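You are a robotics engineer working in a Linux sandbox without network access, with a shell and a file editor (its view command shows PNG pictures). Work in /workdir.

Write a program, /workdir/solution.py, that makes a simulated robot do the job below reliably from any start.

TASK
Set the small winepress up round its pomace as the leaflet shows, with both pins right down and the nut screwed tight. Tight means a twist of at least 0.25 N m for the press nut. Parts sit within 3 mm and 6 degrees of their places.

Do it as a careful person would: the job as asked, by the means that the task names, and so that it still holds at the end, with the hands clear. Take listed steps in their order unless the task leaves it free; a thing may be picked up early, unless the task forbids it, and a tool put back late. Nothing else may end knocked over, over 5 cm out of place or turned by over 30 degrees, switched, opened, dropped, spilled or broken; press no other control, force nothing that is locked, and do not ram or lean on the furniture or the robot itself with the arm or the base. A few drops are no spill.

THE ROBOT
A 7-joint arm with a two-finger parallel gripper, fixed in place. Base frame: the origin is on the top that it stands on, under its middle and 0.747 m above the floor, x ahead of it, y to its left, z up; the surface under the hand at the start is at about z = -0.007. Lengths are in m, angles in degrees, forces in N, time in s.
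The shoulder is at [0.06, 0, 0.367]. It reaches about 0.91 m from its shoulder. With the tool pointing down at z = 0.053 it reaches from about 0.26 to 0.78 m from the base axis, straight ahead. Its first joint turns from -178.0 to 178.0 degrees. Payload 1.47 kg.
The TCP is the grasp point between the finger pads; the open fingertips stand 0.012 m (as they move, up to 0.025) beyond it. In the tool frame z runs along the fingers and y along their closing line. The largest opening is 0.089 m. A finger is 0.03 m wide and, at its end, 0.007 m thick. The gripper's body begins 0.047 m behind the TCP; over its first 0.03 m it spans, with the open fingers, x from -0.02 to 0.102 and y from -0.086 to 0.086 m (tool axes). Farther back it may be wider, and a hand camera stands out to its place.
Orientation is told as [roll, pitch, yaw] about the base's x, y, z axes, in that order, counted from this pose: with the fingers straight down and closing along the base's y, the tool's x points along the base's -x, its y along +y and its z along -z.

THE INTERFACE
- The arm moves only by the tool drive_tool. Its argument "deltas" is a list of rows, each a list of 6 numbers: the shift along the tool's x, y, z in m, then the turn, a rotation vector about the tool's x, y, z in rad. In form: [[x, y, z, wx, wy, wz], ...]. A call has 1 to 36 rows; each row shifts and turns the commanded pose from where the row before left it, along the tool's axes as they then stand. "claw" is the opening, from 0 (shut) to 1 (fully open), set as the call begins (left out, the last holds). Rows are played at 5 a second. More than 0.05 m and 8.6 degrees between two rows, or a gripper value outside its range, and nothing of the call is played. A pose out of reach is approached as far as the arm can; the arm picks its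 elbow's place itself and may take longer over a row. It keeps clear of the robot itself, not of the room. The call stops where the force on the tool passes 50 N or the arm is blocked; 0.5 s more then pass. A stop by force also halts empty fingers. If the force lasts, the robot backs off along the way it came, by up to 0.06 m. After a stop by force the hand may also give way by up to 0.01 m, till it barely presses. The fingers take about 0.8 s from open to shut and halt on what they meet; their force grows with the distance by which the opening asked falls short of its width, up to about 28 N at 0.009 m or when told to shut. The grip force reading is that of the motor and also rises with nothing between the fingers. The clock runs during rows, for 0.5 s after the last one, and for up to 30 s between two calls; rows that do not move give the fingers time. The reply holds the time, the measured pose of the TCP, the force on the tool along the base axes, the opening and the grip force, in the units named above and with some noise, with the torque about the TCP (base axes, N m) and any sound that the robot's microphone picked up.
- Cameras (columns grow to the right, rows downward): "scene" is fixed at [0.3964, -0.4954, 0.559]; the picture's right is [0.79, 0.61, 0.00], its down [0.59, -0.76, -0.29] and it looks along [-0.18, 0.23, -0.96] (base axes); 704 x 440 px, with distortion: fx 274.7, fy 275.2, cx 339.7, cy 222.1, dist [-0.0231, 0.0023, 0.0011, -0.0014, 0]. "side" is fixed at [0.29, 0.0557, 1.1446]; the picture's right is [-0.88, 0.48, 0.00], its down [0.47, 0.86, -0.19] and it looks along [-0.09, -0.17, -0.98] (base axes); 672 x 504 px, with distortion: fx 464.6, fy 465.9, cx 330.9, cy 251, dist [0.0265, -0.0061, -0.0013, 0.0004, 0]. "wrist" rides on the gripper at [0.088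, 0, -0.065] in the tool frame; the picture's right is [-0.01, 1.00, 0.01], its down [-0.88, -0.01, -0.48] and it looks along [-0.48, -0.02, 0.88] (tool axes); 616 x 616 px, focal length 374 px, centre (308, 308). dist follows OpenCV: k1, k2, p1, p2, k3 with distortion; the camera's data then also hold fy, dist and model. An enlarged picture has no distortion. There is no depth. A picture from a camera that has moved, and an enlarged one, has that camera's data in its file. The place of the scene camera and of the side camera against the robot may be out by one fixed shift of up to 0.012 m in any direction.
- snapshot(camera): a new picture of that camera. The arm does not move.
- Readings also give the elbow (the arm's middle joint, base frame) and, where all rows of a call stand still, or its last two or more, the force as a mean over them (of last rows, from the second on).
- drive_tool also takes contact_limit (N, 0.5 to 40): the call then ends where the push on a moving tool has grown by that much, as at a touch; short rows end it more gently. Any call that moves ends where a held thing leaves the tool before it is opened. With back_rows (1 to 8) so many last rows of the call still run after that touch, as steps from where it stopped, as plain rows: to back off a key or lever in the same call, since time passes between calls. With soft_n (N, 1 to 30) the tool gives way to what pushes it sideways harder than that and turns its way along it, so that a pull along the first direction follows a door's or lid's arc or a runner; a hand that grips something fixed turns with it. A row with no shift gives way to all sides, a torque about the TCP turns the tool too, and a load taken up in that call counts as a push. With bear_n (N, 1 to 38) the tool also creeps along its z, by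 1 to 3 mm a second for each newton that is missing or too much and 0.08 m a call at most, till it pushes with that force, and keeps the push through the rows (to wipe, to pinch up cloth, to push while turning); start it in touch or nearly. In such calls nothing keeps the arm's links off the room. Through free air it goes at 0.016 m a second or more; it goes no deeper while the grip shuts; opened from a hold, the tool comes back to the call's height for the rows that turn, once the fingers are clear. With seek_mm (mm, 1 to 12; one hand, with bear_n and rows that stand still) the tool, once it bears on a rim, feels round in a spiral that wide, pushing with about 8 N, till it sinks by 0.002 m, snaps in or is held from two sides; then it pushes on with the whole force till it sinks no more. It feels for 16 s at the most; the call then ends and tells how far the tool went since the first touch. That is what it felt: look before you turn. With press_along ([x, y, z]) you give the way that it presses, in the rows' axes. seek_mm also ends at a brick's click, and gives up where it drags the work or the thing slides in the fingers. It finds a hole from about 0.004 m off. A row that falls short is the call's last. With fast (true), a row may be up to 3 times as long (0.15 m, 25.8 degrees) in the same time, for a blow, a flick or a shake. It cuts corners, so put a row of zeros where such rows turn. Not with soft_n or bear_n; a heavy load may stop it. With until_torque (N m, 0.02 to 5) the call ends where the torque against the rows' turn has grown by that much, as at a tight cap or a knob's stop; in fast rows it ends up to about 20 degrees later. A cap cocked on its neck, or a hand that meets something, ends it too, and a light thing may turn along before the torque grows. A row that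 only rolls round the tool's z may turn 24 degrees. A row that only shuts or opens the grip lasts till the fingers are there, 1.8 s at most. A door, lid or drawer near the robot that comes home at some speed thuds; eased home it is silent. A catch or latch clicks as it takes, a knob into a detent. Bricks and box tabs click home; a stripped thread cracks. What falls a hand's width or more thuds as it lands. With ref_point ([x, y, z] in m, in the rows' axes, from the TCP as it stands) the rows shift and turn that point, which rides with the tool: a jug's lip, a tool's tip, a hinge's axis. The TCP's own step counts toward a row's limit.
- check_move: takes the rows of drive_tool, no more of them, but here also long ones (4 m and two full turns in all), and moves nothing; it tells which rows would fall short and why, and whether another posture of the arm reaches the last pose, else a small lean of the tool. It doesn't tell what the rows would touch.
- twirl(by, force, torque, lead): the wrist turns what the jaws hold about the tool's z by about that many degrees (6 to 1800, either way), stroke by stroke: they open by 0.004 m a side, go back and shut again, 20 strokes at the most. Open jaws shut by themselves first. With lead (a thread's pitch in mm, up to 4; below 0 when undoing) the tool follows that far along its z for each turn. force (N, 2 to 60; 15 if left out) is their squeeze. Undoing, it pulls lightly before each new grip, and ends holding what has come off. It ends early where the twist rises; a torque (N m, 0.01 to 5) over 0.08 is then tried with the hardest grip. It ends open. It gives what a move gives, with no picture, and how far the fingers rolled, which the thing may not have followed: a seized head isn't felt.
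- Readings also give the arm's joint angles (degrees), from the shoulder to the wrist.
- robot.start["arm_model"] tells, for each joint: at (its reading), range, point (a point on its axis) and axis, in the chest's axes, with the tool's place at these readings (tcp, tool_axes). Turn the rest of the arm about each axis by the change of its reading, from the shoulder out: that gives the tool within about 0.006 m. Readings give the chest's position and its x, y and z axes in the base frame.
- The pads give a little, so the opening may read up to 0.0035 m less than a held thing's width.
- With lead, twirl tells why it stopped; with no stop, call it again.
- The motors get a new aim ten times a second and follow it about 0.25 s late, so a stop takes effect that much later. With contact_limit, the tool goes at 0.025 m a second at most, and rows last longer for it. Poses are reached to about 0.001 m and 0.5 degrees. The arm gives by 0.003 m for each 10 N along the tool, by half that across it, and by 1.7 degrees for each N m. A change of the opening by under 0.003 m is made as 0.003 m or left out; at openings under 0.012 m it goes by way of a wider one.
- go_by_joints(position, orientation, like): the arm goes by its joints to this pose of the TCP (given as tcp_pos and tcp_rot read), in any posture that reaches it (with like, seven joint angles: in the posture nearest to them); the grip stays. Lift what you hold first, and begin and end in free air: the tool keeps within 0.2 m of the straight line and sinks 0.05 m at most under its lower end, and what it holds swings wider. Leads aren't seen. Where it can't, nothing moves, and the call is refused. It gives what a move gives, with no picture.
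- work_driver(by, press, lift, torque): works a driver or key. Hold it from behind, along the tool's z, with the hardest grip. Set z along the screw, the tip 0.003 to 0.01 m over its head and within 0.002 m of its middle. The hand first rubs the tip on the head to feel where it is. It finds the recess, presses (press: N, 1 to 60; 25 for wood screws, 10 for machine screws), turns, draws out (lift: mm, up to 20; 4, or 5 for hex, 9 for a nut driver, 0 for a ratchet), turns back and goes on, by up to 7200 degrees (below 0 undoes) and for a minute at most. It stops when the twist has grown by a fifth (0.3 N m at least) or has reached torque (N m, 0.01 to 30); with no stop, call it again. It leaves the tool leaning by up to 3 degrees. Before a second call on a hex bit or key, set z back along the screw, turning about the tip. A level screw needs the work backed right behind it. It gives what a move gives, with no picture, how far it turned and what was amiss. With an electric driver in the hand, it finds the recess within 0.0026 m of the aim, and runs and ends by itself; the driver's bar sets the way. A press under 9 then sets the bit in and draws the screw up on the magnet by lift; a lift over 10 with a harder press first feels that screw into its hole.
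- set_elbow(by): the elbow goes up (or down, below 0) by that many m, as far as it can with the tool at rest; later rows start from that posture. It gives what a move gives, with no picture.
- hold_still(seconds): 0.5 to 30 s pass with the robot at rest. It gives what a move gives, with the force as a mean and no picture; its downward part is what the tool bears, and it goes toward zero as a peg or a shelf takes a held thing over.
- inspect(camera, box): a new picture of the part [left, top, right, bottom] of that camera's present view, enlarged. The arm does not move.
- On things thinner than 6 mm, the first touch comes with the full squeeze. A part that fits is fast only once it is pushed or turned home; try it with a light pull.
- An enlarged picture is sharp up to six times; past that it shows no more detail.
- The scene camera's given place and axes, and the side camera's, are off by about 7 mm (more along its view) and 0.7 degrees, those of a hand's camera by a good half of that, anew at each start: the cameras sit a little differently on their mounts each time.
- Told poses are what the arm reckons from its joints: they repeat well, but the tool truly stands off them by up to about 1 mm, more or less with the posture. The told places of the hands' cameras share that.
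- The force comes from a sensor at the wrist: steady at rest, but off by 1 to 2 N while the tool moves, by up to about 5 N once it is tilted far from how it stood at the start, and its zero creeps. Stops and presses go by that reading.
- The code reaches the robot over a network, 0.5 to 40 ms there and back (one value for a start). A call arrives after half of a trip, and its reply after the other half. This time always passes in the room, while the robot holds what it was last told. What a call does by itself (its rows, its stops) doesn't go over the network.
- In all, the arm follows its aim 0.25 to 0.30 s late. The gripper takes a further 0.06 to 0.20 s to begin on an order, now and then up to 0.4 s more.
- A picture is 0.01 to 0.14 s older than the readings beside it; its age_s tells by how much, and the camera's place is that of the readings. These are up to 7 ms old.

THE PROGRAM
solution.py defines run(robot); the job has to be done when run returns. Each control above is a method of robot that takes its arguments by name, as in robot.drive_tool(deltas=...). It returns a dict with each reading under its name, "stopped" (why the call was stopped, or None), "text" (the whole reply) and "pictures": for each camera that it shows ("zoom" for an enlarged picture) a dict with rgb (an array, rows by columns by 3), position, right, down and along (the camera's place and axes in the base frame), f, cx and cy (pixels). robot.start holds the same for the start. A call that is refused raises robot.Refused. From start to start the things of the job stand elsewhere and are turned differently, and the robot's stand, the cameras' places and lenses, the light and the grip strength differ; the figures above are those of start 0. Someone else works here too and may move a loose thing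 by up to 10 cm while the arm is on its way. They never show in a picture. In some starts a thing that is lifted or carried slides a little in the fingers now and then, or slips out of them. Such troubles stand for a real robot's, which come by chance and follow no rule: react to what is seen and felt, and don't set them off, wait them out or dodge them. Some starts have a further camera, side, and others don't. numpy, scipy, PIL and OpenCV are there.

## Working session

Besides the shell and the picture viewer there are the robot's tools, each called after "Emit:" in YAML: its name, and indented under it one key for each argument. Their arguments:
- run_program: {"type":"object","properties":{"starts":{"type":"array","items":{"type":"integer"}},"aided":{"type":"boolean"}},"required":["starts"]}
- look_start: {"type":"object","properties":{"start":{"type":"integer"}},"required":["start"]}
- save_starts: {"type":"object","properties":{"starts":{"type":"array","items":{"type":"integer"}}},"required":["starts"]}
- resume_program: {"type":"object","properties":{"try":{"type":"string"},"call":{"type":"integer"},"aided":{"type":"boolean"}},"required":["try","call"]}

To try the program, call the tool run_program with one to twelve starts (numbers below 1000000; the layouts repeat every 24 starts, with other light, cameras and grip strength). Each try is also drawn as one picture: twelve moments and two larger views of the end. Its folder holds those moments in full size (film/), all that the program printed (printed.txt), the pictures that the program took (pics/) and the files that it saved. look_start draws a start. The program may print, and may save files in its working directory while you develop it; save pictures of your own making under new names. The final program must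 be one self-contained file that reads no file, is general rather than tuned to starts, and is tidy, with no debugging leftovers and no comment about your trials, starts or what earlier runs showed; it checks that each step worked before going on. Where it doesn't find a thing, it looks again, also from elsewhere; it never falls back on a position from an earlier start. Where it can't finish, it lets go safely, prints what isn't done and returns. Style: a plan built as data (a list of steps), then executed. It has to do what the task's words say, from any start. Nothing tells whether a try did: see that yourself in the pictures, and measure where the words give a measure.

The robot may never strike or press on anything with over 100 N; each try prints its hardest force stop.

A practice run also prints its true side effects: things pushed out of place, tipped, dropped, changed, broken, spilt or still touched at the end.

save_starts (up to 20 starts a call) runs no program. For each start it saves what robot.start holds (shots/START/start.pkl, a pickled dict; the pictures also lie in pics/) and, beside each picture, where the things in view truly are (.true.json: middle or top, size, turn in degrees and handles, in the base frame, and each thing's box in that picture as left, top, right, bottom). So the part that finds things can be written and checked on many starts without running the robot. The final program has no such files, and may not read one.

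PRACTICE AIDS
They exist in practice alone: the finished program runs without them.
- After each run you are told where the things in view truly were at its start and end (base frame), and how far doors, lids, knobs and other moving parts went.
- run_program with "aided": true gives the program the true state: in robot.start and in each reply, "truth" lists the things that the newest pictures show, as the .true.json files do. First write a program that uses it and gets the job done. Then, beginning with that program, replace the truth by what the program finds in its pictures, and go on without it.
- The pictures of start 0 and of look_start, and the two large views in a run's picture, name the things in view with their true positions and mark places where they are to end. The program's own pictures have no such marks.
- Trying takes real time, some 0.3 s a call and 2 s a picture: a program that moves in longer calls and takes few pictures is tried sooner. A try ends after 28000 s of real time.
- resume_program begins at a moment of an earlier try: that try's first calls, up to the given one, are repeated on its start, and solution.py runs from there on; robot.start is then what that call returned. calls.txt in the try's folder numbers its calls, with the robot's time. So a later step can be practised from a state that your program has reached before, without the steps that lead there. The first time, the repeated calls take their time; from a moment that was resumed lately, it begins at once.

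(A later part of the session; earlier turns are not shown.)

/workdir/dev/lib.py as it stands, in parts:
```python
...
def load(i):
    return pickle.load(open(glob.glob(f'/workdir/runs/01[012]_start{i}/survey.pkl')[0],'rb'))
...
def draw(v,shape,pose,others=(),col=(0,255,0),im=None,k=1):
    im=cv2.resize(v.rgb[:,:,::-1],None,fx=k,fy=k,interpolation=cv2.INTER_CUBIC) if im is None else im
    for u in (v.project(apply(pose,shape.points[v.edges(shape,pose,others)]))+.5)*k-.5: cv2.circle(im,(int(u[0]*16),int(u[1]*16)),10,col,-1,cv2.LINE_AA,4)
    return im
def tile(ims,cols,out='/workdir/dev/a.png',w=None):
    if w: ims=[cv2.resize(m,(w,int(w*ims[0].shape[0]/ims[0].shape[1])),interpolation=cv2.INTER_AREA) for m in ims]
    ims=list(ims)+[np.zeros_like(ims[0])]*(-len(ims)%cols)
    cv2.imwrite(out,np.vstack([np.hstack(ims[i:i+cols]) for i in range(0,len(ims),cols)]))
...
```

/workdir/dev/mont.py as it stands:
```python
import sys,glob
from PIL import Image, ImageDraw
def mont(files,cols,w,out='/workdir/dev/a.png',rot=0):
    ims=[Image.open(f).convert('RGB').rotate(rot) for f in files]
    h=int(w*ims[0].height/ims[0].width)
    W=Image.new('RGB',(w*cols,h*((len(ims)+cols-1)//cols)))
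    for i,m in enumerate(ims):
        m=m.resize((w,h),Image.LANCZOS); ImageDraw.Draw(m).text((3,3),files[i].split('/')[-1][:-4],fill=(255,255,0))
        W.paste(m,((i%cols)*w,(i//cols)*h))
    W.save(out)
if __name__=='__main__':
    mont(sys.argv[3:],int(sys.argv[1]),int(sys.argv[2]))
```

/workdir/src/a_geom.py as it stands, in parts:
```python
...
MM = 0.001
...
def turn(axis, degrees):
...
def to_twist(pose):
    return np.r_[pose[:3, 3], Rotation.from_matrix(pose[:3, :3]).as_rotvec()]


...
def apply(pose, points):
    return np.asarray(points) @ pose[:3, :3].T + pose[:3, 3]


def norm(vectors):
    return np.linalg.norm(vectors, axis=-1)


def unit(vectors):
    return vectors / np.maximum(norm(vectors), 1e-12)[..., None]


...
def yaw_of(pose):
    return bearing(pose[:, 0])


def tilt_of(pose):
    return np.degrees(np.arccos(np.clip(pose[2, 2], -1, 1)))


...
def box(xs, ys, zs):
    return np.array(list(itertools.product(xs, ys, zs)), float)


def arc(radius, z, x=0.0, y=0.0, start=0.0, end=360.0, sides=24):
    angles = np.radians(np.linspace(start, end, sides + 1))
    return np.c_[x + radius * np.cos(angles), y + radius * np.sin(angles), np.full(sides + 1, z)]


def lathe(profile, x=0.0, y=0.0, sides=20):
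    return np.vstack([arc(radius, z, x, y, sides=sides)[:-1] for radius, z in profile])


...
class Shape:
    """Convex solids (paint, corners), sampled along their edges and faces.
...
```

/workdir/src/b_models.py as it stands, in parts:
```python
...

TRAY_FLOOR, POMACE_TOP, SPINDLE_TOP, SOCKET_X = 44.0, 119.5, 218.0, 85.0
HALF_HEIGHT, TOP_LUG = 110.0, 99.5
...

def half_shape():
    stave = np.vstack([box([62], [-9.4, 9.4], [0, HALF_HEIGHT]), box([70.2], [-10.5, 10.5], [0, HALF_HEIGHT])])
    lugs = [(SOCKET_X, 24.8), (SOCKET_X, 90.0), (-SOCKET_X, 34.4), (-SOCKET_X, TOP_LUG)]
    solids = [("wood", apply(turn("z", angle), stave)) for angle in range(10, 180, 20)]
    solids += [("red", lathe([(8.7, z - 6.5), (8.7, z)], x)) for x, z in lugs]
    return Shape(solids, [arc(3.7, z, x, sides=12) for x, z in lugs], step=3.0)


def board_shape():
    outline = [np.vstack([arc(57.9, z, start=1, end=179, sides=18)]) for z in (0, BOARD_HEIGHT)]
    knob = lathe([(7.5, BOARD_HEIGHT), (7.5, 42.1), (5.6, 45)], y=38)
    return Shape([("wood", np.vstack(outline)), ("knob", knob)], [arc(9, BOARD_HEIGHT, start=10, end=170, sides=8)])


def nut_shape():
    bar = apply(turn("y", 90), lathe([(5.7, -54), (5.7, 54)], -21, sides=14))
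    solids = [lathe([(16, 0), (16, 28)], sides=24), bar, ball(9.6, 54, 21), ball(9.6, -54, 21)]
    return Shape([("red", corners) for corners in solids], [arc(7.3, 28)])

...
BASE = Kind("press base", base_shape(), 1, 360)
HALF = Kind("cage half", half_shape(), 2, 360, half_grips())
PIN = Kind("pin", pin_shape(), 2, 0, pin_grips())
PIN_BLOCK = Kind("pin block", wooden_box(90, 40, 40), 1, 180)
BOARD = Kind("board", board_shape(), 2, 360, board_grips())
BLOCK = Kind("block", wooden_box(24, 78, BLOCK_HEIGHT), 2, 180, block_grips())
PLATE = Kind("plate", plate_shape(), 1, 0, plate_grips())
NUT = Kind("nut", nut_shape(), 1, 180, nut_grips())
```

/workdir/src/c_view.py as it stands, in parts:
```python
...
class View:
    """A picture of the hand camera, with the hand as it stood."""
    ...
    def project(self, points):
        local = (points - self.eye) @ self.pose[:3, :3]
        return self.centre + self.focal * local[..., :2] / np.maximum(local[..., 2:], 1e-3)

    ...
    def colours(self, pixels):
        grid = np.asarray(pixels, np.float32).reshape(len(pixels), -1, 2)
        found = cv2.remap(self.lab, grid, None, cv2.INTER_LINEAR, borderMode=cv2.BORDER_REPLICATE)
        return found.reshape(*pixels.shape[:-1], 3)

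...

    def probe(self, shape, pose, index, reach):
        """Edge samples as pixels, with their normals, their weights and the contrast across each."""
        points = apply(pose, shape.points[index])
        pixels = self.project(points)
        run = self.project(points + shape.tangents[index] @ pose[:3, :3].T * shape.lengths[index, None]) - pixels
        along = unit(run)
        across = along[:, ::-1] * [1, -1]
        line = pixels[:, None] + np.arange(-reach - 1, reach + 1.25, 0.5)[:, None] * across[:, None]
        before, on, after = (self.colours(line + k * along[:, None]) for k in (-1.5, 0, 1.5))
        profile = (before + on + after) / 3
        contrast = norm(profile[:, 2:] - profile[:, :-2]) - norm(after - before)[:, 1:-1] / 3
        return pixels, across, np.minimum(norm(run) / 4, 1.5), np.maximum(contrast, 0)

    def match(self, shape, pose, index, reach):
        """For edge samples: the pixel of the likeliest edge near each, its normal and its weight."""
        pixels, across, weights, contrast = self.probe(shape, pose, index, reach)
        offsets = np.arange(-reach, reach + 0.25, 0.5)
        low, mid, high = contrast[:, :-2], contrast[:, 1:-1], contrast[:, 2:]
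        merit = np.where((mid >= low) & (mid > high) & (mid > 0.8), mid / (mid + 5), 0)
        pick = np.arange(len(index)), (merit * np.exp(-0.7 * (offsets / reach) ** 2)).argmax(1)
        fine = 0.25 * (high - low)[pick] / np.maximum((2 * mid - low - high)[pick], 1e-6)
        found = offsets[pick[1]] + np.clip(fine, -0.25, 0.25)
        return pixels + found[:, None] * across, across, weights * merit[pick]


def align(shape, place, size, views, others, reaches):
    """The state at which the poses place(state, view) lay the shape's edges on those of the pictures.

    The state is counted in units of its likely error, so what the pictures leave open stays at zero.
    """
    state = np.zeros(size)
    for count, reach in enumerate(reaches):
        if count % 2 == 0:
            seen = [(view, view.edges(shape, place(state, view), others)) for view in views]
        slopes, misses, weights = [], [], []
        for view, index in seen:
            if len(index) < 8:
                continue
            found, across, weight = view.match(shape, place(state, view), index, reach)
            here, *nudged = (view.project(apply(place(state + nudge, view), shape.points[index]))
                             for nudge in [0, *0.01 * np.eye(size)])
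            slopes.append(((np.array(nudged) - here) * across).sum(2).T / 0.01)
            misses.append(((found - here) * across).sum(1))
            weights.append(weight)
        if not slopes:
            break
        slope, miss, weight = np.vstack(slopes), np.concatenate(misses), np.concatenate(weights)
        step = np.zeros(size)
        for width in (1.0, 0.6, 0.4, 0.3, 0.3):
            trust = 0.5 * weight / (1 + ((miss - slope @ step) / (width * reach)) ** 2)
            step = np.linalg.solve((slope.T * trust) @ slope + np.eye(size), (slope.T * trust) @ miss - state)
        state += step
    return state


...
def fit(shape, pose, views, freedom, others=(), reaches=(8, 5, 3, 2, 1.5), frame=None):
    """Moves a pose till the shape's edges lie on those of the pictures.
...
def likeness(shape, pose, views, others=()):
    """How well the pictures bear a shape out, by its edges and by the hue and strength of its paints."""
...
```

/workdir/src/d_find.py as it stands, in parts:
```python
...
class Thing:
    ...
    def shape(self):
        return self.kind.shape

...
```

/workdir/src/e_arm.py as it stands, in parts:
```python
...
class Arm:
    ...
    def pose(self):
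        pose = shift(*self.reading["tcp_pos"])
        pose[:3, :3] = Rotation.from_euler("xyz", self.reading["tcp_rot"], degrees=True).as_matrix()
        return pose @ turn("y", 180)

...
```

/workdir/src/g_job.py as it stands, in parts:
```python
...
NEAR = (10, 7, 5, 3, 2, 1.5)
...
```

View /workdir/start0/pics/000_scene.png

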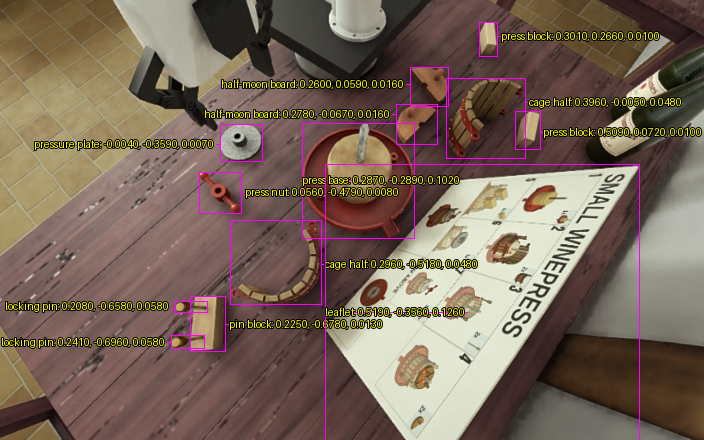

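View /workdir/dev/leaf.png

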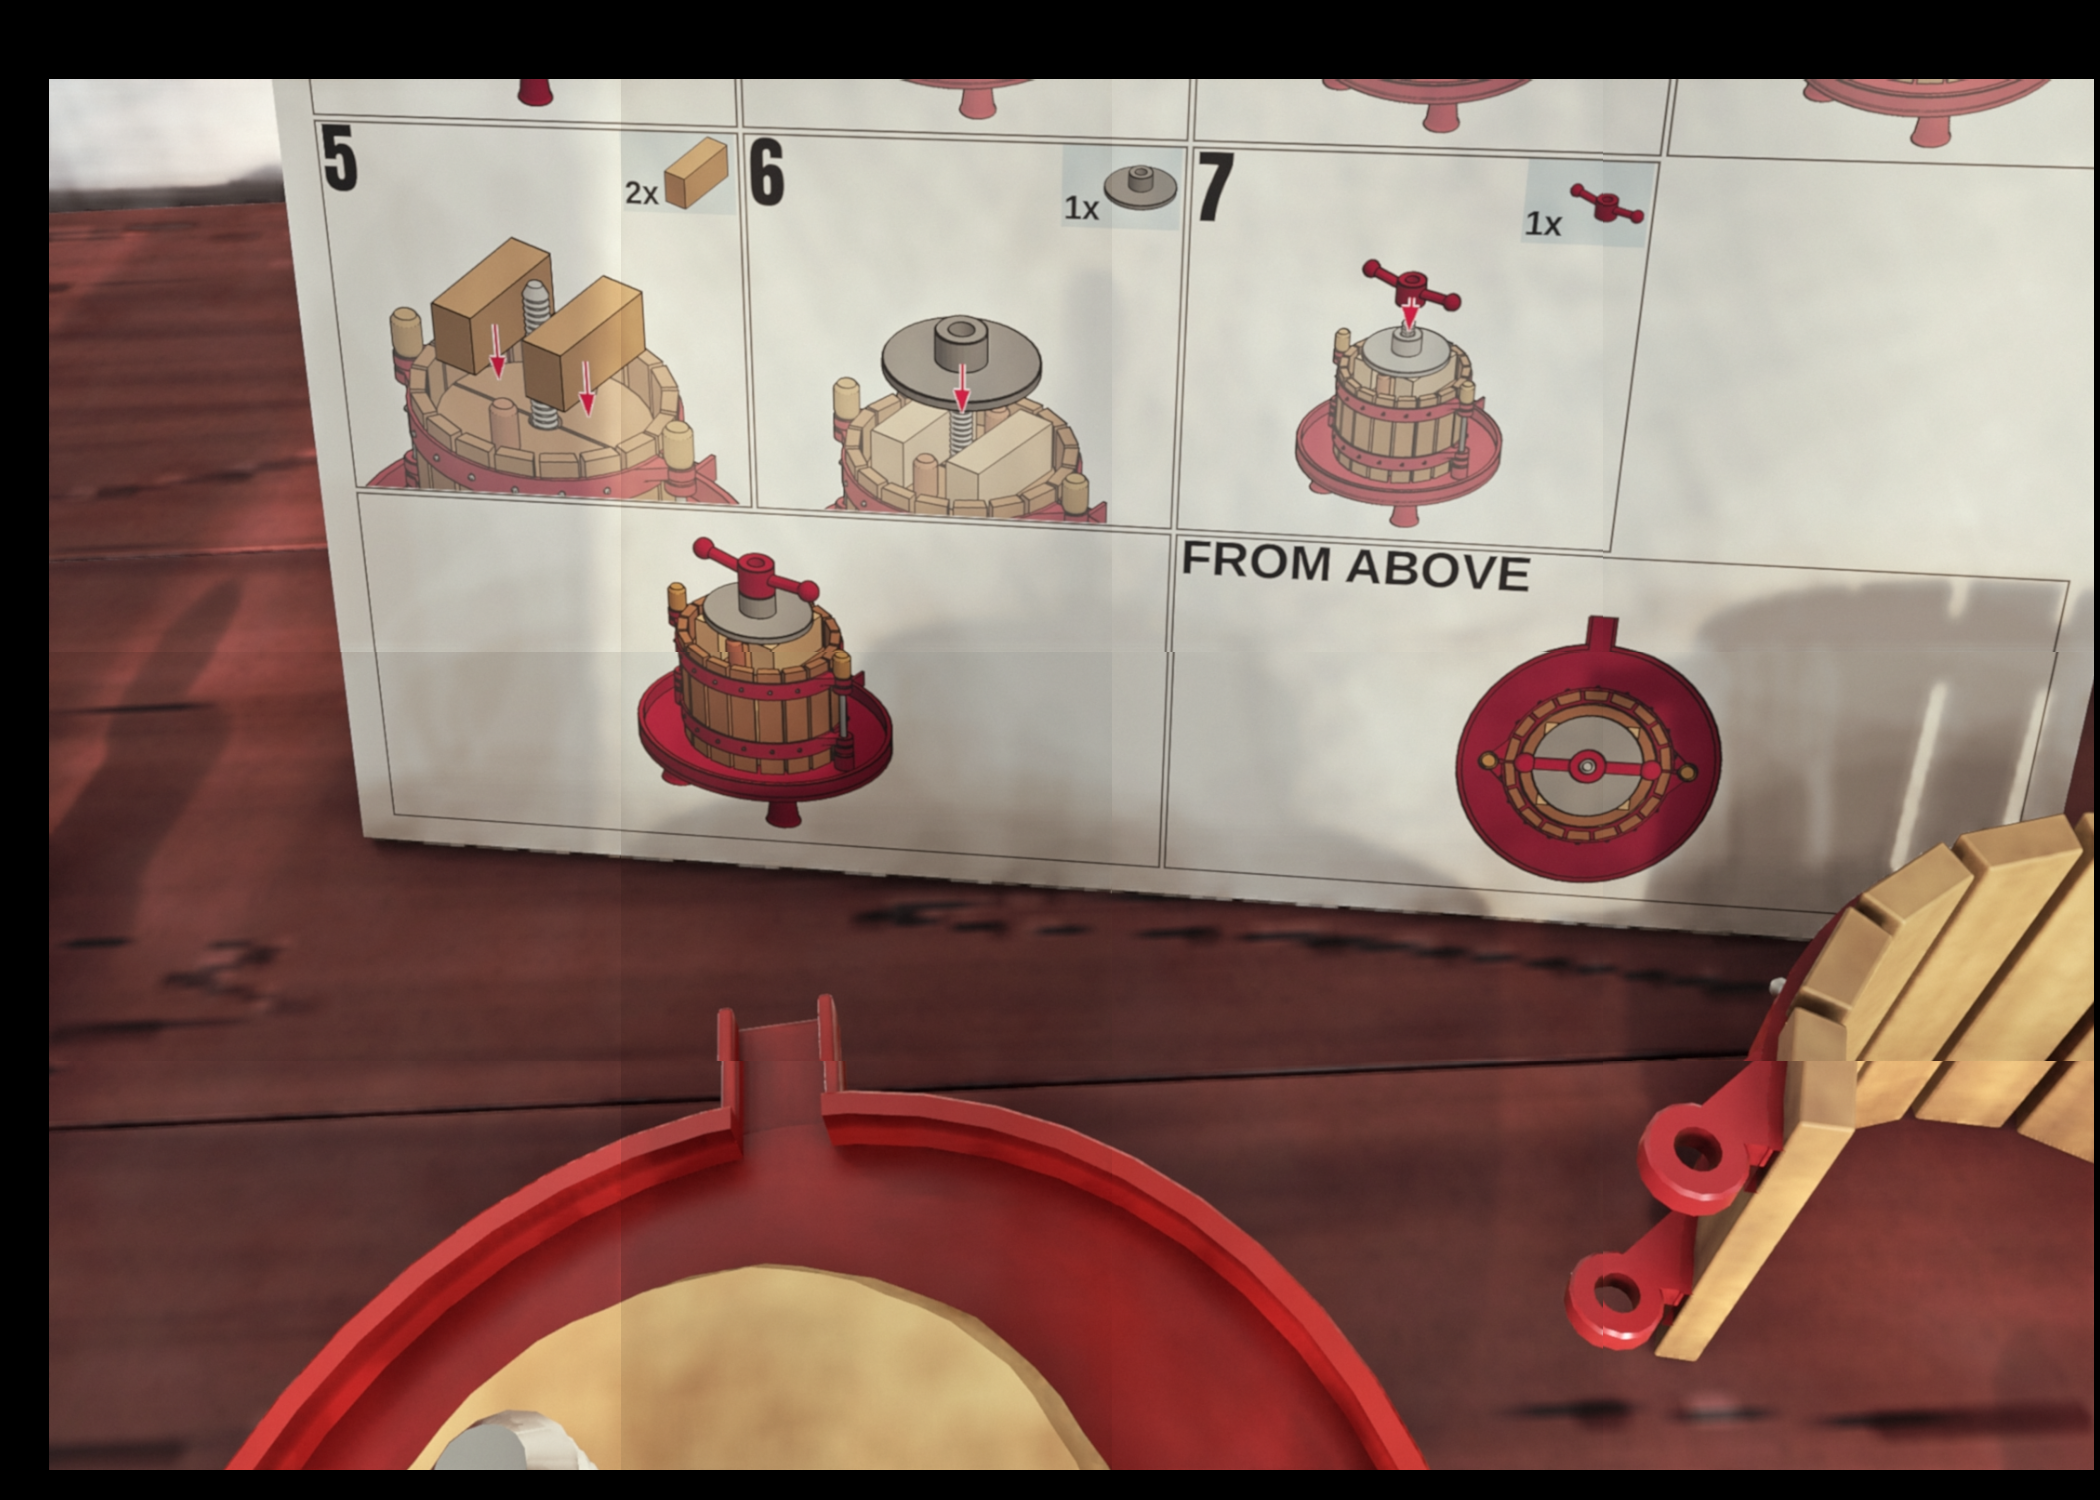

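```bash
cd /workdir && python3 dev/mont.py 2 800 runs/014_start0/m080_pin.jpg runs/014_start0/m085_pin.jpg runs/014_start0/m090_pin.jpg runs/014_start0/m072_cagehalf.jpg; ls runs/014_start0/pics | head -50
```

```text
000_scene.json
000_scene.png
000_side.json
000_side.png
000_wrist.json
000_wrist.png
005_wrist.json
005_wrist.png
007_wrist.json
007_wrist.png
009_wrist.json
009_wrist.png
012_wrist.json
012_wrist.png
014_wrist.json
014_wrist.png
016_wrist.json
016_wrist.png
019_wrist.json
019_wrist.png
021_wrist.json
021_wrist.png
025_wrist.json
025_wrist.png
027_wrist.json
027_wrist.png
030_wrist.json
030_wrist.png
032_wrist.json
032_wrist.png
036_wrist.json
036_wrist.png
042_wrist.json
042_wrist.png
047_wrist.json
047_wrist.png
051_wrist.json
051_wrist.png
054_wrist.json
054_wrist.png
059_wrist.json
059_wrist.png
064_wrist.json
064_wrist.png
070_wrist.json
070_wrist.png
075_wrist.json
075_wrist.png
079_wrist.json
079_wrist.png
```

View /workdir/dev/a.png

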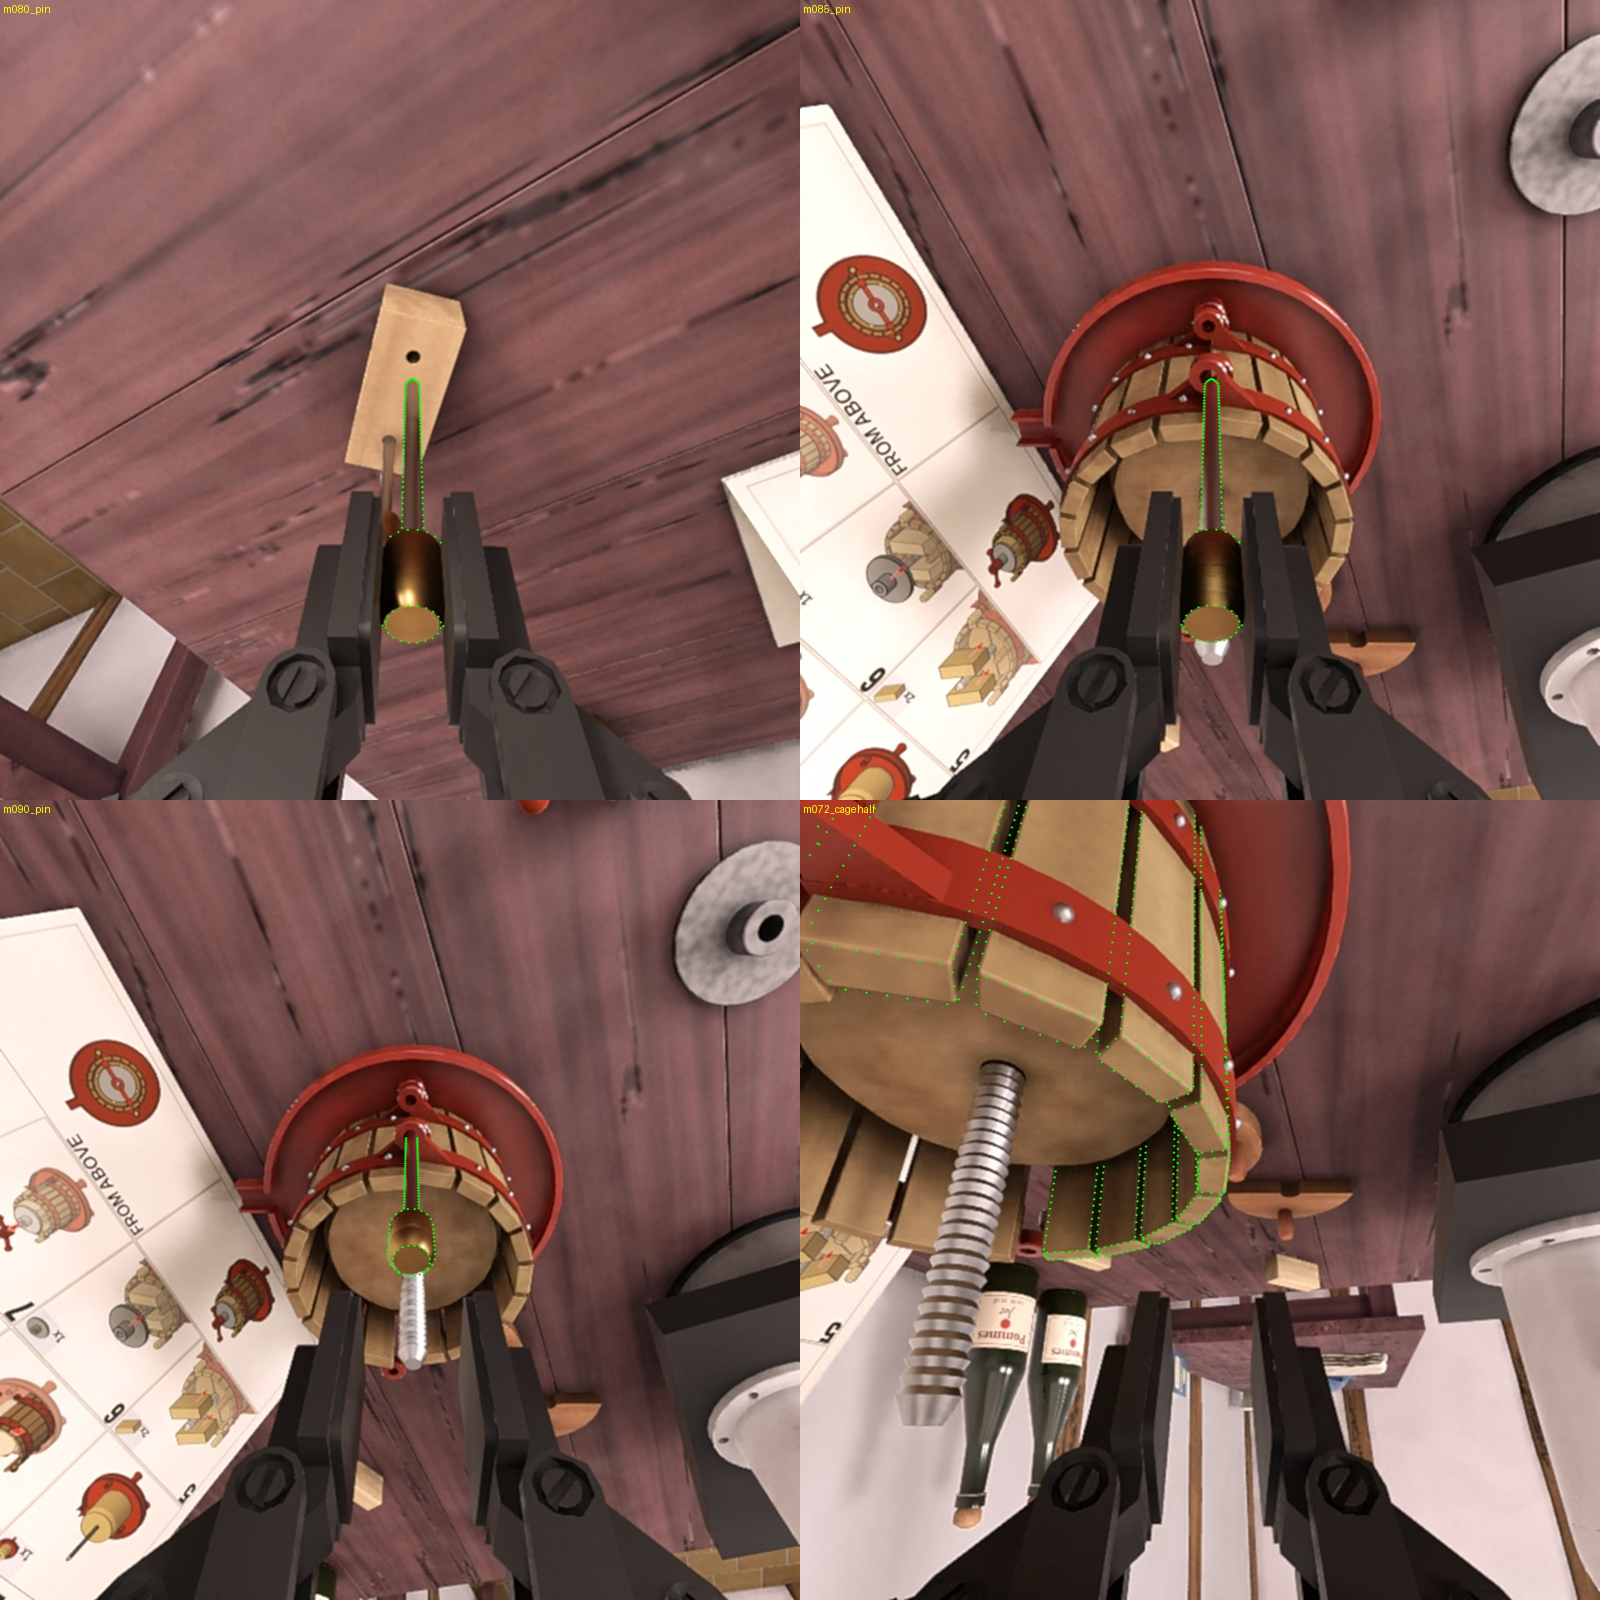

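```bash
cd /workdir && cat dev/dims.py | head -70; cat runs/014_start0/calls.txt | sed -n 28,36p | cut -c1-200; cat runs/014_start0/pics/036_wrist.json; cat runs/014_start0/printed.txt
```

```text
import sys; sys.path.insert(0,'/workdir/dev')
from meas import D,T,tz
exec(open('/workdir/src/a_geom.py').read()+open('/workdir/src/c_view.py').read())
np.set_printoptions(suppress=True,precision=2,linewidth=150)
def views(tag):
    out=[]
    for d in D:
        if d['tag']==tag and d['zoom']:
            v=View(d['cam'],np.eye(4)); v.pose=np.eye(4); v.pose[:3,:3]=d['R']; v.pose[:3,3]=d['P']; out.append(v)
    return out
def cage(ri=60,ro=70,h=110,gi=9.6,go=11.3,lx=85,lr=8.5,hr=4,a0=25,a1=91,b0=34,b1=99,t=7):
    S=[('wood',apply(turn('z',10+20*k),np.vstack([box([ri],[-gi,gi],[0,h]),box([ro],[-go,go],[0,h])]))) for k in range(9)]
    L=[(lx,a0),(lx,a1),(-lx,b0),(-lx,b1)]
    return S+[('red',lathe([(lr,z-t),(lr,z)],x)) for x,z in L],[arc(hr,z,x,sides=12) for x,z in L]
def base(R=113,Ri=108.5,zr=58,zf=45,zb=40,pr=56,pz=112,pt=53,ptz=117,sr=7,sz=211,tr=4,tz=218,sx=85,kr=8.5,kh=4,kz=60,w=11,wi=8,ye=138):
    S=[('red',lathe([(R,zb),(R,zf)],sides=48)),('wood',lathe([(pr,zf),(pr,pz),(pt,ptz)],sides=24)),('steel',lathe([(sr,ptz),(sr,sz),(tr,tz)]))]
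    S+=[('red',lathe([(kr,zf),(kr,kz)],x)) for x in (sx,-sx)]
    return S,[arc(r,zr,start=97,end=443,sides=48) for r in (R,Ri)]+[arc(kh,kz,x,sides=12) for x in (sx,-sx)]+[box([x],[114,ye],[zr]) for x in (w,-w,wi,-wi)]
def board(R=58,y0=1,h=15,nr=9,ky=37,kr=7,kz=42,tr=5,tz=45):
    a=np.degrees(np.arcsin(y0/R))
    return [('wood',np.vstack([arc(R,z,start=a,end=180-a,sides=18) for z in (0,h)])),('knob',lathe([(kr,h),(kr,kz),(tr,tz)],0,ky))],[arc(nr,h,start=10,end=170,sides=8)]
def block(a=12,b=39,h=34): return [('wood',box([-a,a],[-b,b],[0,h]))],[]
def plate(R=48,h=6,r=16,H=28,hr=8): return [('steel',lathe([(R,0),(R,h)],sides=48)),('steel',lathe([(r,h),(r,H)],sides=24))],[arc(hr,H)]
def nut(r=15,H=30,hr=7,br=5,bz=20,bx=54.5,R=9):
    return [('red',lathe([(r,0),(r,H)],sides=24)),('red',apply(turn('y',90),lathe([(br,-bx),(br,bx)],-bz,sides=14)))]+[('red',ball(R,x,bz)) for x in (bx,-bx)],[arc(hr,H)]
def pin(r=3,z0=95,r0=6,z1=97,R=8,z2=116,r3=5.5,z3=119): return [('steel',lathe([(r,36),(r,z0)],sides=14)),('brass',lathe([(r0,z0),(R,z1),(R,z2),(r3,z3)]))],[]
def draw(v,shape,pose,others=(),col=(0,255,0),im=None):
    im=v.rgb[:,:,::-1].copy() if im is None else im
    for u in v.project(apply(pose,shape.points[v.edges(shape,pose,others)])): cv2.circle(im,(int(u[0]*16),int(u[1]*16)),12,col,-1,cv2.LINE_AA,4)
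    return im
import inspect
def tune(fn,pose,V,fr=(5,5,.01,.01,.01,3),fixed=(),**init):
    P={k:float(p.default) for k,p in inspect.signature(fn).parameters.items()}; P.update(init); K=[k for k in P if k not in fixed]
    s=Shape(*fn(**P)); pose=fit(s,pose,V,fr,reaches=(14,10,6,4,3))
    for reach in (7,5,3,2.5,2):
        s=Shape(*fn(**P)); pose=fit(s,pose,V,fr,reaches=(reach,reach))
        poses=[fit(s,pose,[v],(.1,.1,.03,.01,.01,.01),reaches=(reach,reach)) for v in V]
        I=[v.edges(s,p) for v,p in zip(V,poses)]; Mt=[v.match(s,p,i,reach) for v,p,i in zip(V,poses,I)]
        res=lambda pts:np.concatenate([((m[0]-v.project(apply(p,pts[i])))*m[1]).sum(1) for v,p,i,m in zip(V,poses,I,Mt)])
        r=res(s.points); w=np.concatenate([m[2] for m in Mt]); J=[]
        for k in K:
            t=Shape(*fn(**{**P,k:P[k]+.01})); j=cKDTree(t.points).query(s.points)[1]; d=t.points[j]-s.points
            d-=(d*s.tangents).sum(1)[:,None]*s.tangents; d[norm(d)>5e-5]=0
            J.append((r-res(s.points+d))/.01)
        J=np.array(J).T; x=np.zeros(len(K))
        for wd in (1,.6,.4,.3):
            W=w/(1+((r-J@x)/(wd*reach))**2); x=np.linalg.solve((J.T*W)@J+2*np.eye(len(K)),(J.T*W)@r)
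        for k,d in zip(K,x): P[k]+=d
    s=Shape(*fn(**P))
    print(fn.__name__,{k:round(float(v),1) for k,v in P.items()},pose[:3,3]*1000,round(yaw_of(pose),1),round(support(s,pose,V),2))
    return [draw(v,s,p) for v,p in zip(V,poses)]
def tp(n,k,dy=0,flip=0,z=0):
    t=[t for t in T if t['name']==n][k]; return shift(*t['centre'][:2],tz+z)@turn('z',t['yaw']+flip)@shift(0,-dy*MM)
if __name__=='__main__':
    a=tune(cage,tp('cage half',0,32,180),views('cage half'))
    b=tune(base,tp('press base',0,12.5),views('base'))
    c=tune(board,tp('half-moon board',1,29.5,180),views('half-moon board'))
    d=tune(block,tp('press block',0),views('press block'))
    e=tune(plate,tp('pressure plate',0),views('pressure plate'))
    f=tune(nut,tp('press nut',0),views('press nut')[:3])
    g=tune(pin,tp('locking pin',0,z=.005),views('locking pin'),(3,3,.01,2,2,.01))
    r=lambda m:cv2.resize(m,(308,308),interpolation=cv2.INTER_AREA)
    cv2.imwrite('dev/a.png',np.vstack([np.hstack([a[1],b[0]]),np.hstack([b[5],np.vstack([np.hstack([r(c[1]),r(e[1])]),np.hstack([r(f[2]),r(g[1])])])])]))
28 49.7 s check_move
29 52.6 s drive_tool
30 52.6 s snapshot
31 53.4 s drive_tool
32 55.5 s drive_tool
33 56.7 s drive_tool
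34 58.0 s drive_tool
35 58.0 s snapshot
36 59.0 s check_move
{"position": [0.3758, 0.1103, 0.1855], "right": [0.9907, -0.1359, -0.0032], "down": [-0.0764, -0.5769, 0.8133], "along": [-0.1124, -0.8055, -0.582], "f": 373.6, "cx": 308.0, "cy": 308.0, "age_s": 0.03}ERR Trouble('the pin does not sit in its place')
```

```bash
cd /workdir && python3 - <<'EOF'
import re
s=open('src/c_view.py').read()
old=s[s.index("    def probe("):s.index("def align(")]
new='''    def probe(self, shape, pose, index, reach):
        """Edge samples as pixels, with their normals, their weights and the contrast across each.

        The normals of near samples are longer than a pixel, as if these were seen from farther off.
        """
        points = apply(pose, shape.points[index])
        pixels, scale = self.project(points), np.maximum(0.16 / ((points - self.eye) @ self.pose[:3, 2:3]), 1)
        run = self.project(points + shape.tangents[index] @ pose[:3, :3].T * shape.lengths[index, None]) - pixels
        along = unit(run) * scale
        across = along[:, ::-1] * [1, -1]
        line = pixels[:, None] + np.arange(-reach - 1, reach + 1.25, 0.5)[:, None] * across[:, None]
        before, on, after = (self.colours(line + k * along[:, None]) for k in (-1.5, 0, 1.5))
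        profile = (before + on + after) / 3
        contrast = norm(profile[:, 2:] - profile[:, :-2]) - norm(after - before)[:, 1:-1] / 3
        return pixels, across, np.minimum(norm(run / scale) / 4, 1.5), np.maximum(contrast, 0)

    def match(self, shape, pose, index, reach):
        """For edge samples: the pixel of the likeliest edge near each, a gauge across it and its weight."""
        pixels, across, weights, contrast = self.probe(shape, pose, index, reach)
        offsets = np.arange(-reach, reach + 0.25, 0.5)
        low, mid, high = contrast[:, :-2], contrast[:, 1:-1], contrast[:, 2:]
        merit = np.where((mid >= low) & (mid > high) & (mid > 0.8), mid / (mid + 5), 0)
        pick = np.arange(len(index)), (merit * np.exp(-0.7 * (offsets / reach) ** 2)).argmax(1)
        fine = 0.25 * (high - low)[pick] / np.maximum((2 * mid - low - high)[pick], 1e-6)
        found = offsets[pick[1]] + np.clip(fine, -0.25, 0.25)
        return pixels + found[:, None] * across, across / norm(across)[:, None] ** 2, weights * merit[pick]


'''
open('src/c_view.py','w').write(s.replace(old,new))
EOF
cat >> dev/lib.py <<'EOF'
import json
KINDS={k.name:k for k in (BASE,HALF,PIN,PIN_BLOCK,BOARD,BLOCK,PLATE,NUT)}
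def run_pics(run):
    N=[int(l.split()[0]) for l in open(f'/workdir/runs/{run}/calls.txt') if l.split()[-1] in('snapshot','inspect')]
    F=sorted([f for f in glob.glob(f'/workdir/runs/{run}/pics/*.png') if not os.path.basename(f).startswith('000')],key=lambda f:int(os.path.basename(f).split('_')[0]))
    return dict(zip(N,F))
def picture(f):
    p=json.load(open(f[:-3]+'json')); p['rgb']=cv2.imread(f)[:,:,::-1]; return p
def measures(run,want=lambda m:True):
    P=run_pics(run); f=open(f'/workdir/runs/{run}/measures.pkl','rb')
    while True:
        try: m=pickle.load(f)
        except EOFError: return
        m['n']=m['views'][-1][0]
        if not want(m) or any(n not in P for n,_,_ in m['views']): continue
        m['V']=[View(picture(P[n]),m['mount'],t,o) for n,t,o in m['views']]; m['O']=[(KINDS[k].shape,p) for k,p in m['others']]; m['K']=KINDS[m['kind']]
        yield m
def tw(p):
    t=to_twist(p); return np.r_[t[:3]*1000,np.degrees(t[3:])]
EOF
cat > dev/hoop.py <<'EOF'
exec(open('/workdir/dev/lib.py').read())
ims=[]
for run,ns in (('014_start0',(30,49,53,72)),('014_start14',range(28,33)),('014_start21',range(28,33))):
  for m in measures(run,lambda m:m['kind']=='cage half' and m['n'] in ns):
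    v=m['V'][0]; p=fit(HALF.shape,m['after'],m['V'],(2,2,.5,.2,.2,2),m['O'],NEAR)
    im=draw(v,HALF.shape,p,m['O'],k=2)
    def ln(P,c):
        U=(v.project(apply(p,np.array(P)*MM))+.5)*2-.5; cv2.polylines(im,[(U*16).astype(np.int32)],False,c,1,cv2.LINE_AA,4)
    for z in (18,34,83.5,99.5): ln(arc(73,z,start=0,end=180,sides=36),(255,255,0))
    for x,z in ((1,90),(-1,99.5)): ln([[x*73,2,z],[x*85,0,z],[x*85,7,z],[x*73*np.cos(.52),73*np.sin(.52),z]],(0,255,255))
    print(run,m['n'],round(likeness(HALF.shape,p,m['V'],m['O']),2)); ims.append(im)
tile(ims[:4],2,w=900)
EOF
OMP_NUM_THREADS=1 python3 dev/hoop.py
```

```text
014_start0 30 0.71
014_start0 49 0.69
014_start0 53 0.78
014_start0 72 0.77
014_start14 30 0.75
014_start21 30 0.83
```

View /workdir/dev/a.png

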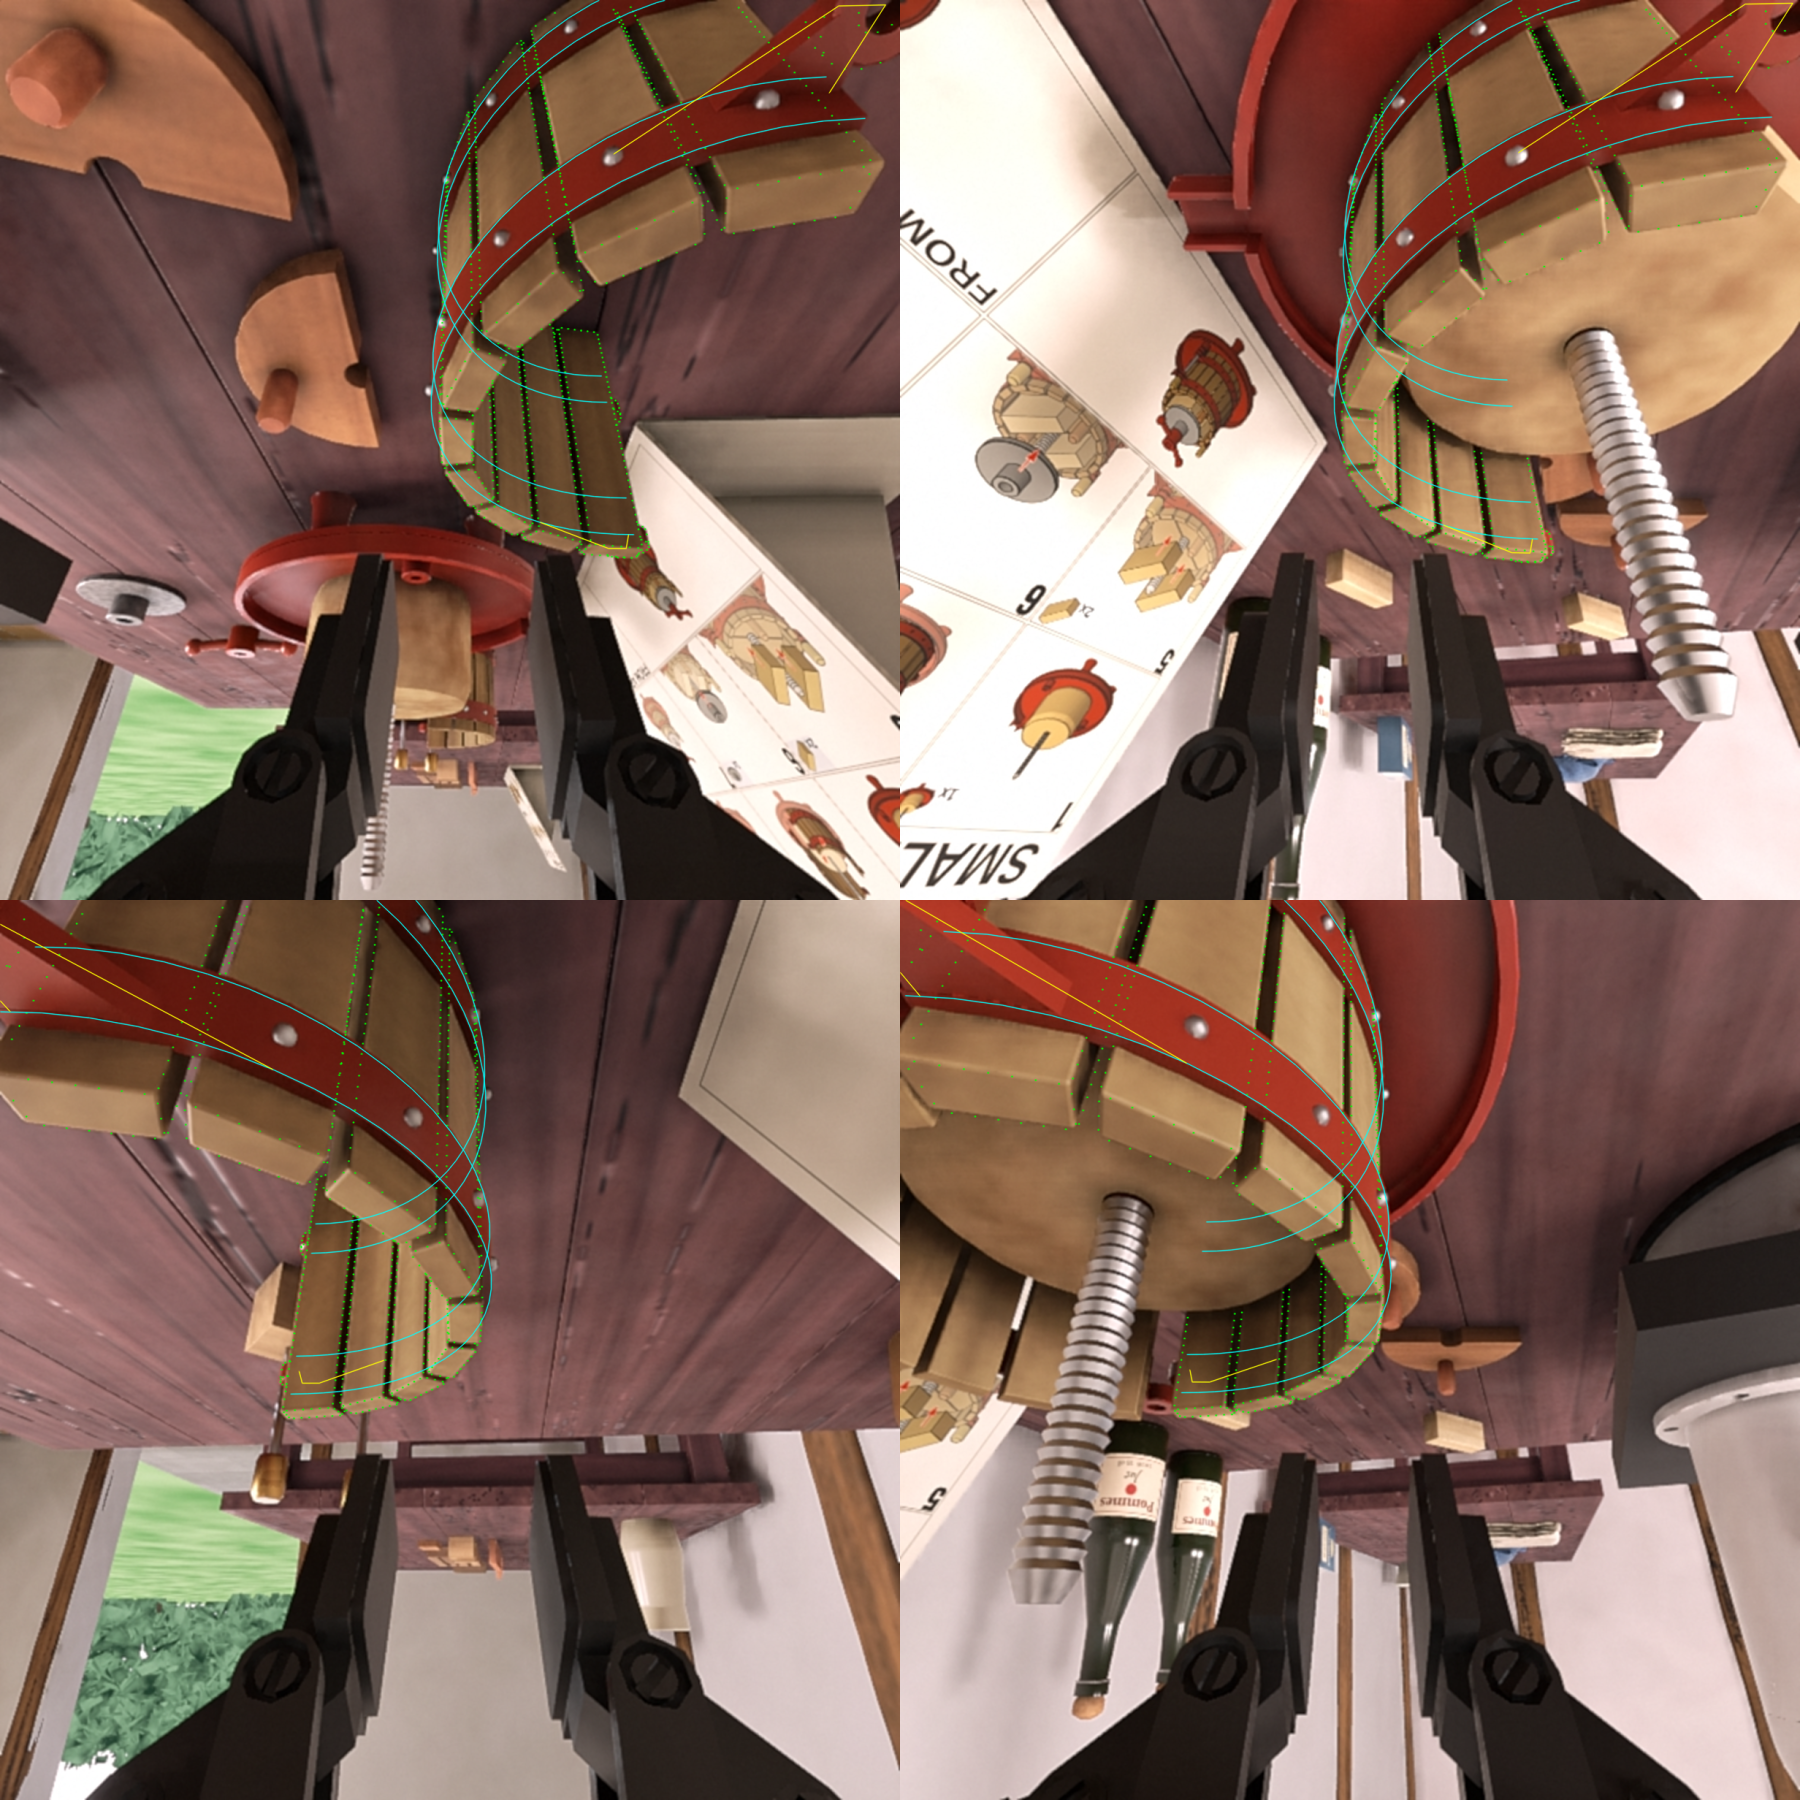

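```bash
cd /workdir && python3 - <<'EOF'
s=open('src/b_models.py').read()
old=s[s.index("def half_shape("):s.index("def board_shape(")]
new='''def half_shape():
    stave = np.vstack([box([62], [-9.4, 9.4], [0, HALF_HEIGHT]), box([70.2], [-10.5, 10.5], [0, HALF_HEIGHT])])
    lugs = [(1, 24.8), (1, 90.0), (-1, 34.4), (-1, TOP_LUG)]
    hoops = [(18.0, 34.4), (83.5, TOP_LUG)]
    solids = [("wood", apply(turn("z", angle), stave)) for angle in range(10, 180, 20)]
    solids += [("red", lathe([(8.7, z - 6.5), (8.7, z)], side * SOCKET_X)) for side, z in lugs]
    lines = [arc(3.7, z, side * SOCKET_X, sides=12) for side, z in lugs]
    lines += [line for low, high in hoops
              for line in (arc(73, low, end=180, sides=27), arc(71.4, high, end=180, sides=9))]
    fillers = [("red", np.vstack([arc(73, z, start=angle, end=angle + 20, sides=3) for z in hoop]
                                 + [arc(71, z, start=angle, end=angle + 20, sides=1) for z in hoop]))
               for hoop in hoops for angle in range(0, 180, 20)]
    fillers += [("red", np.vstack([box([side * x], [y], [z - 6.5, z]) for x, y in ((72, 3), (79, 3), (83, 8), (67, 27))]))
                for side, z in lugs]
    return Shape(solids, lines, fillers, step=3.0)


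'''
s=s.replace(old,new).replace("SOCKET_X = 44.0,","SOCKET_X = 45.0,")
open('src/b_models.py','w').write(s)
EOF
cat > dev/held.py <<'EOF'
exec(open('/workdir/dev/lib.py').read())
ims=[]
def tr(m,p):
    c=apply(p,m['K'].shape.middle); T=[t for t in m['truth'] if t['name'].endswith(m['kind'])]
    if not T: return ''
    t=min(T,key=lambda t:norm(c-t['centre'])); return f"err{(c-t['centre'])*1000} yaw{(yaw_of(p)-t['yaw']+90)%180-90:.1f} tilt {tilt_of(p):.1f}/{t['tilt']}"
for run in sys.argv[1:]:
  for m in measures(run,lambda m:m['kind']=='cage half'):
    v=m['V'][0]; t0=time.time()
    if m['held']: p=fit(HALF.shape,m['before'],m['V'],(1.5,.3,1,.7,3,2),m['O'],NEAR,v.tool@m['anchor'])
    else: p=fit(HALF.shape,m['before'],m['V'],(2,2,.5,.2,.2,2),m['O'],NEAR)
    print(run,m['n'],m['held'],round(likeness(HALF.shape,p,m['V'],m['O']),2),tr(m,p),round(time.time()-t0,2))
    if m['held']: ims.append(draw(v,HALF.shape,p,m['O'],k=2))
tile([ims[0],ims[5],ims[-3],ims[-1]],2,w=800)
print(HALF.shape.middle*1000)
EOF
OMP_NUM_THREADS=1 python3 dev/held.py 014_start0 014_start14 014_start21
```

```text
014_start0 30 False 0.85 err[-1.09 -0.49 -0.47] yaw0.5 tilt 0.1/0 0.04
014_start0 35 True 0.88 err[-0.55 -0.12 -0.32] yaw0.6 tilt 0.6/1 0.03
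014_start0 39 True 0.86 err[ 1.16 -0.61 -0.07] yaw-0.2 tilt 0.3/0 0.03
014_start0 42 True 0.87 err[ 1.18 -0.07 -0.76] yaw-0.3 tilt 0.6/1 0.03
014_start0 45 True 0.89 err[ 1.4  -0.56 -0.33] yaw0.6 tilt 0.4/0 0.03
014_start0 49 False 0.85 err[ 1.55 -0.42 -0.38] yaw0.6 tilt 0.2/0 0.04
014_start0 53 False 0.92 err[ 0.98 -0.8  -0.44] yaw0.1 tilt 0.1/0 0.04
014_start0 58 True 0.91 err[ 0.77 -0.82  0.21] yaw-0.5 tilt 0.5/1 0.03
014_start0 62 True 0.92 err[-0.38  0.89 -0.24] yaw-0.2 tilt 0.4/0 0.04
014_start0 65 True 0.89 err[ 0.05  0.43 -0.16] yaw-0.0 tilt 0.0/0 0.04
014_start0 68 True 0.91 err[ 0.02  0.73 -0.28] yaw-0.5 tilt 0.3/0 0.04
014_start0 72 False 0.91 err[-0.05  0.66 -0.62] yaw0.5 tilt 0.1/0 0.04
014_start14 30 False 0.88 err[ 0.1   0.92 -0.21] yaw-0.1 tilt 0.1/0 0.03
014_start14 35 True 0.87 err[ 0.41  0.99 -1.14] yaw0.4 tilt 0.7/1 0.03
014_start21 30 False 0.94 err[-0.12 -0.03  0.08] yaw0.1 tilt 0.2/0 0.03
014_start21 35 True 0.94 err[-0.1  -0.38 -0.05] yaw-0.1 tilt 0.6/1 0.03
014_start21 39 True 0.92 err[ 1.58 -0.35 -0.27] yaw-0.8 tilt 2.9/3 0.03
[ 0.   32.15 55.  ]
```

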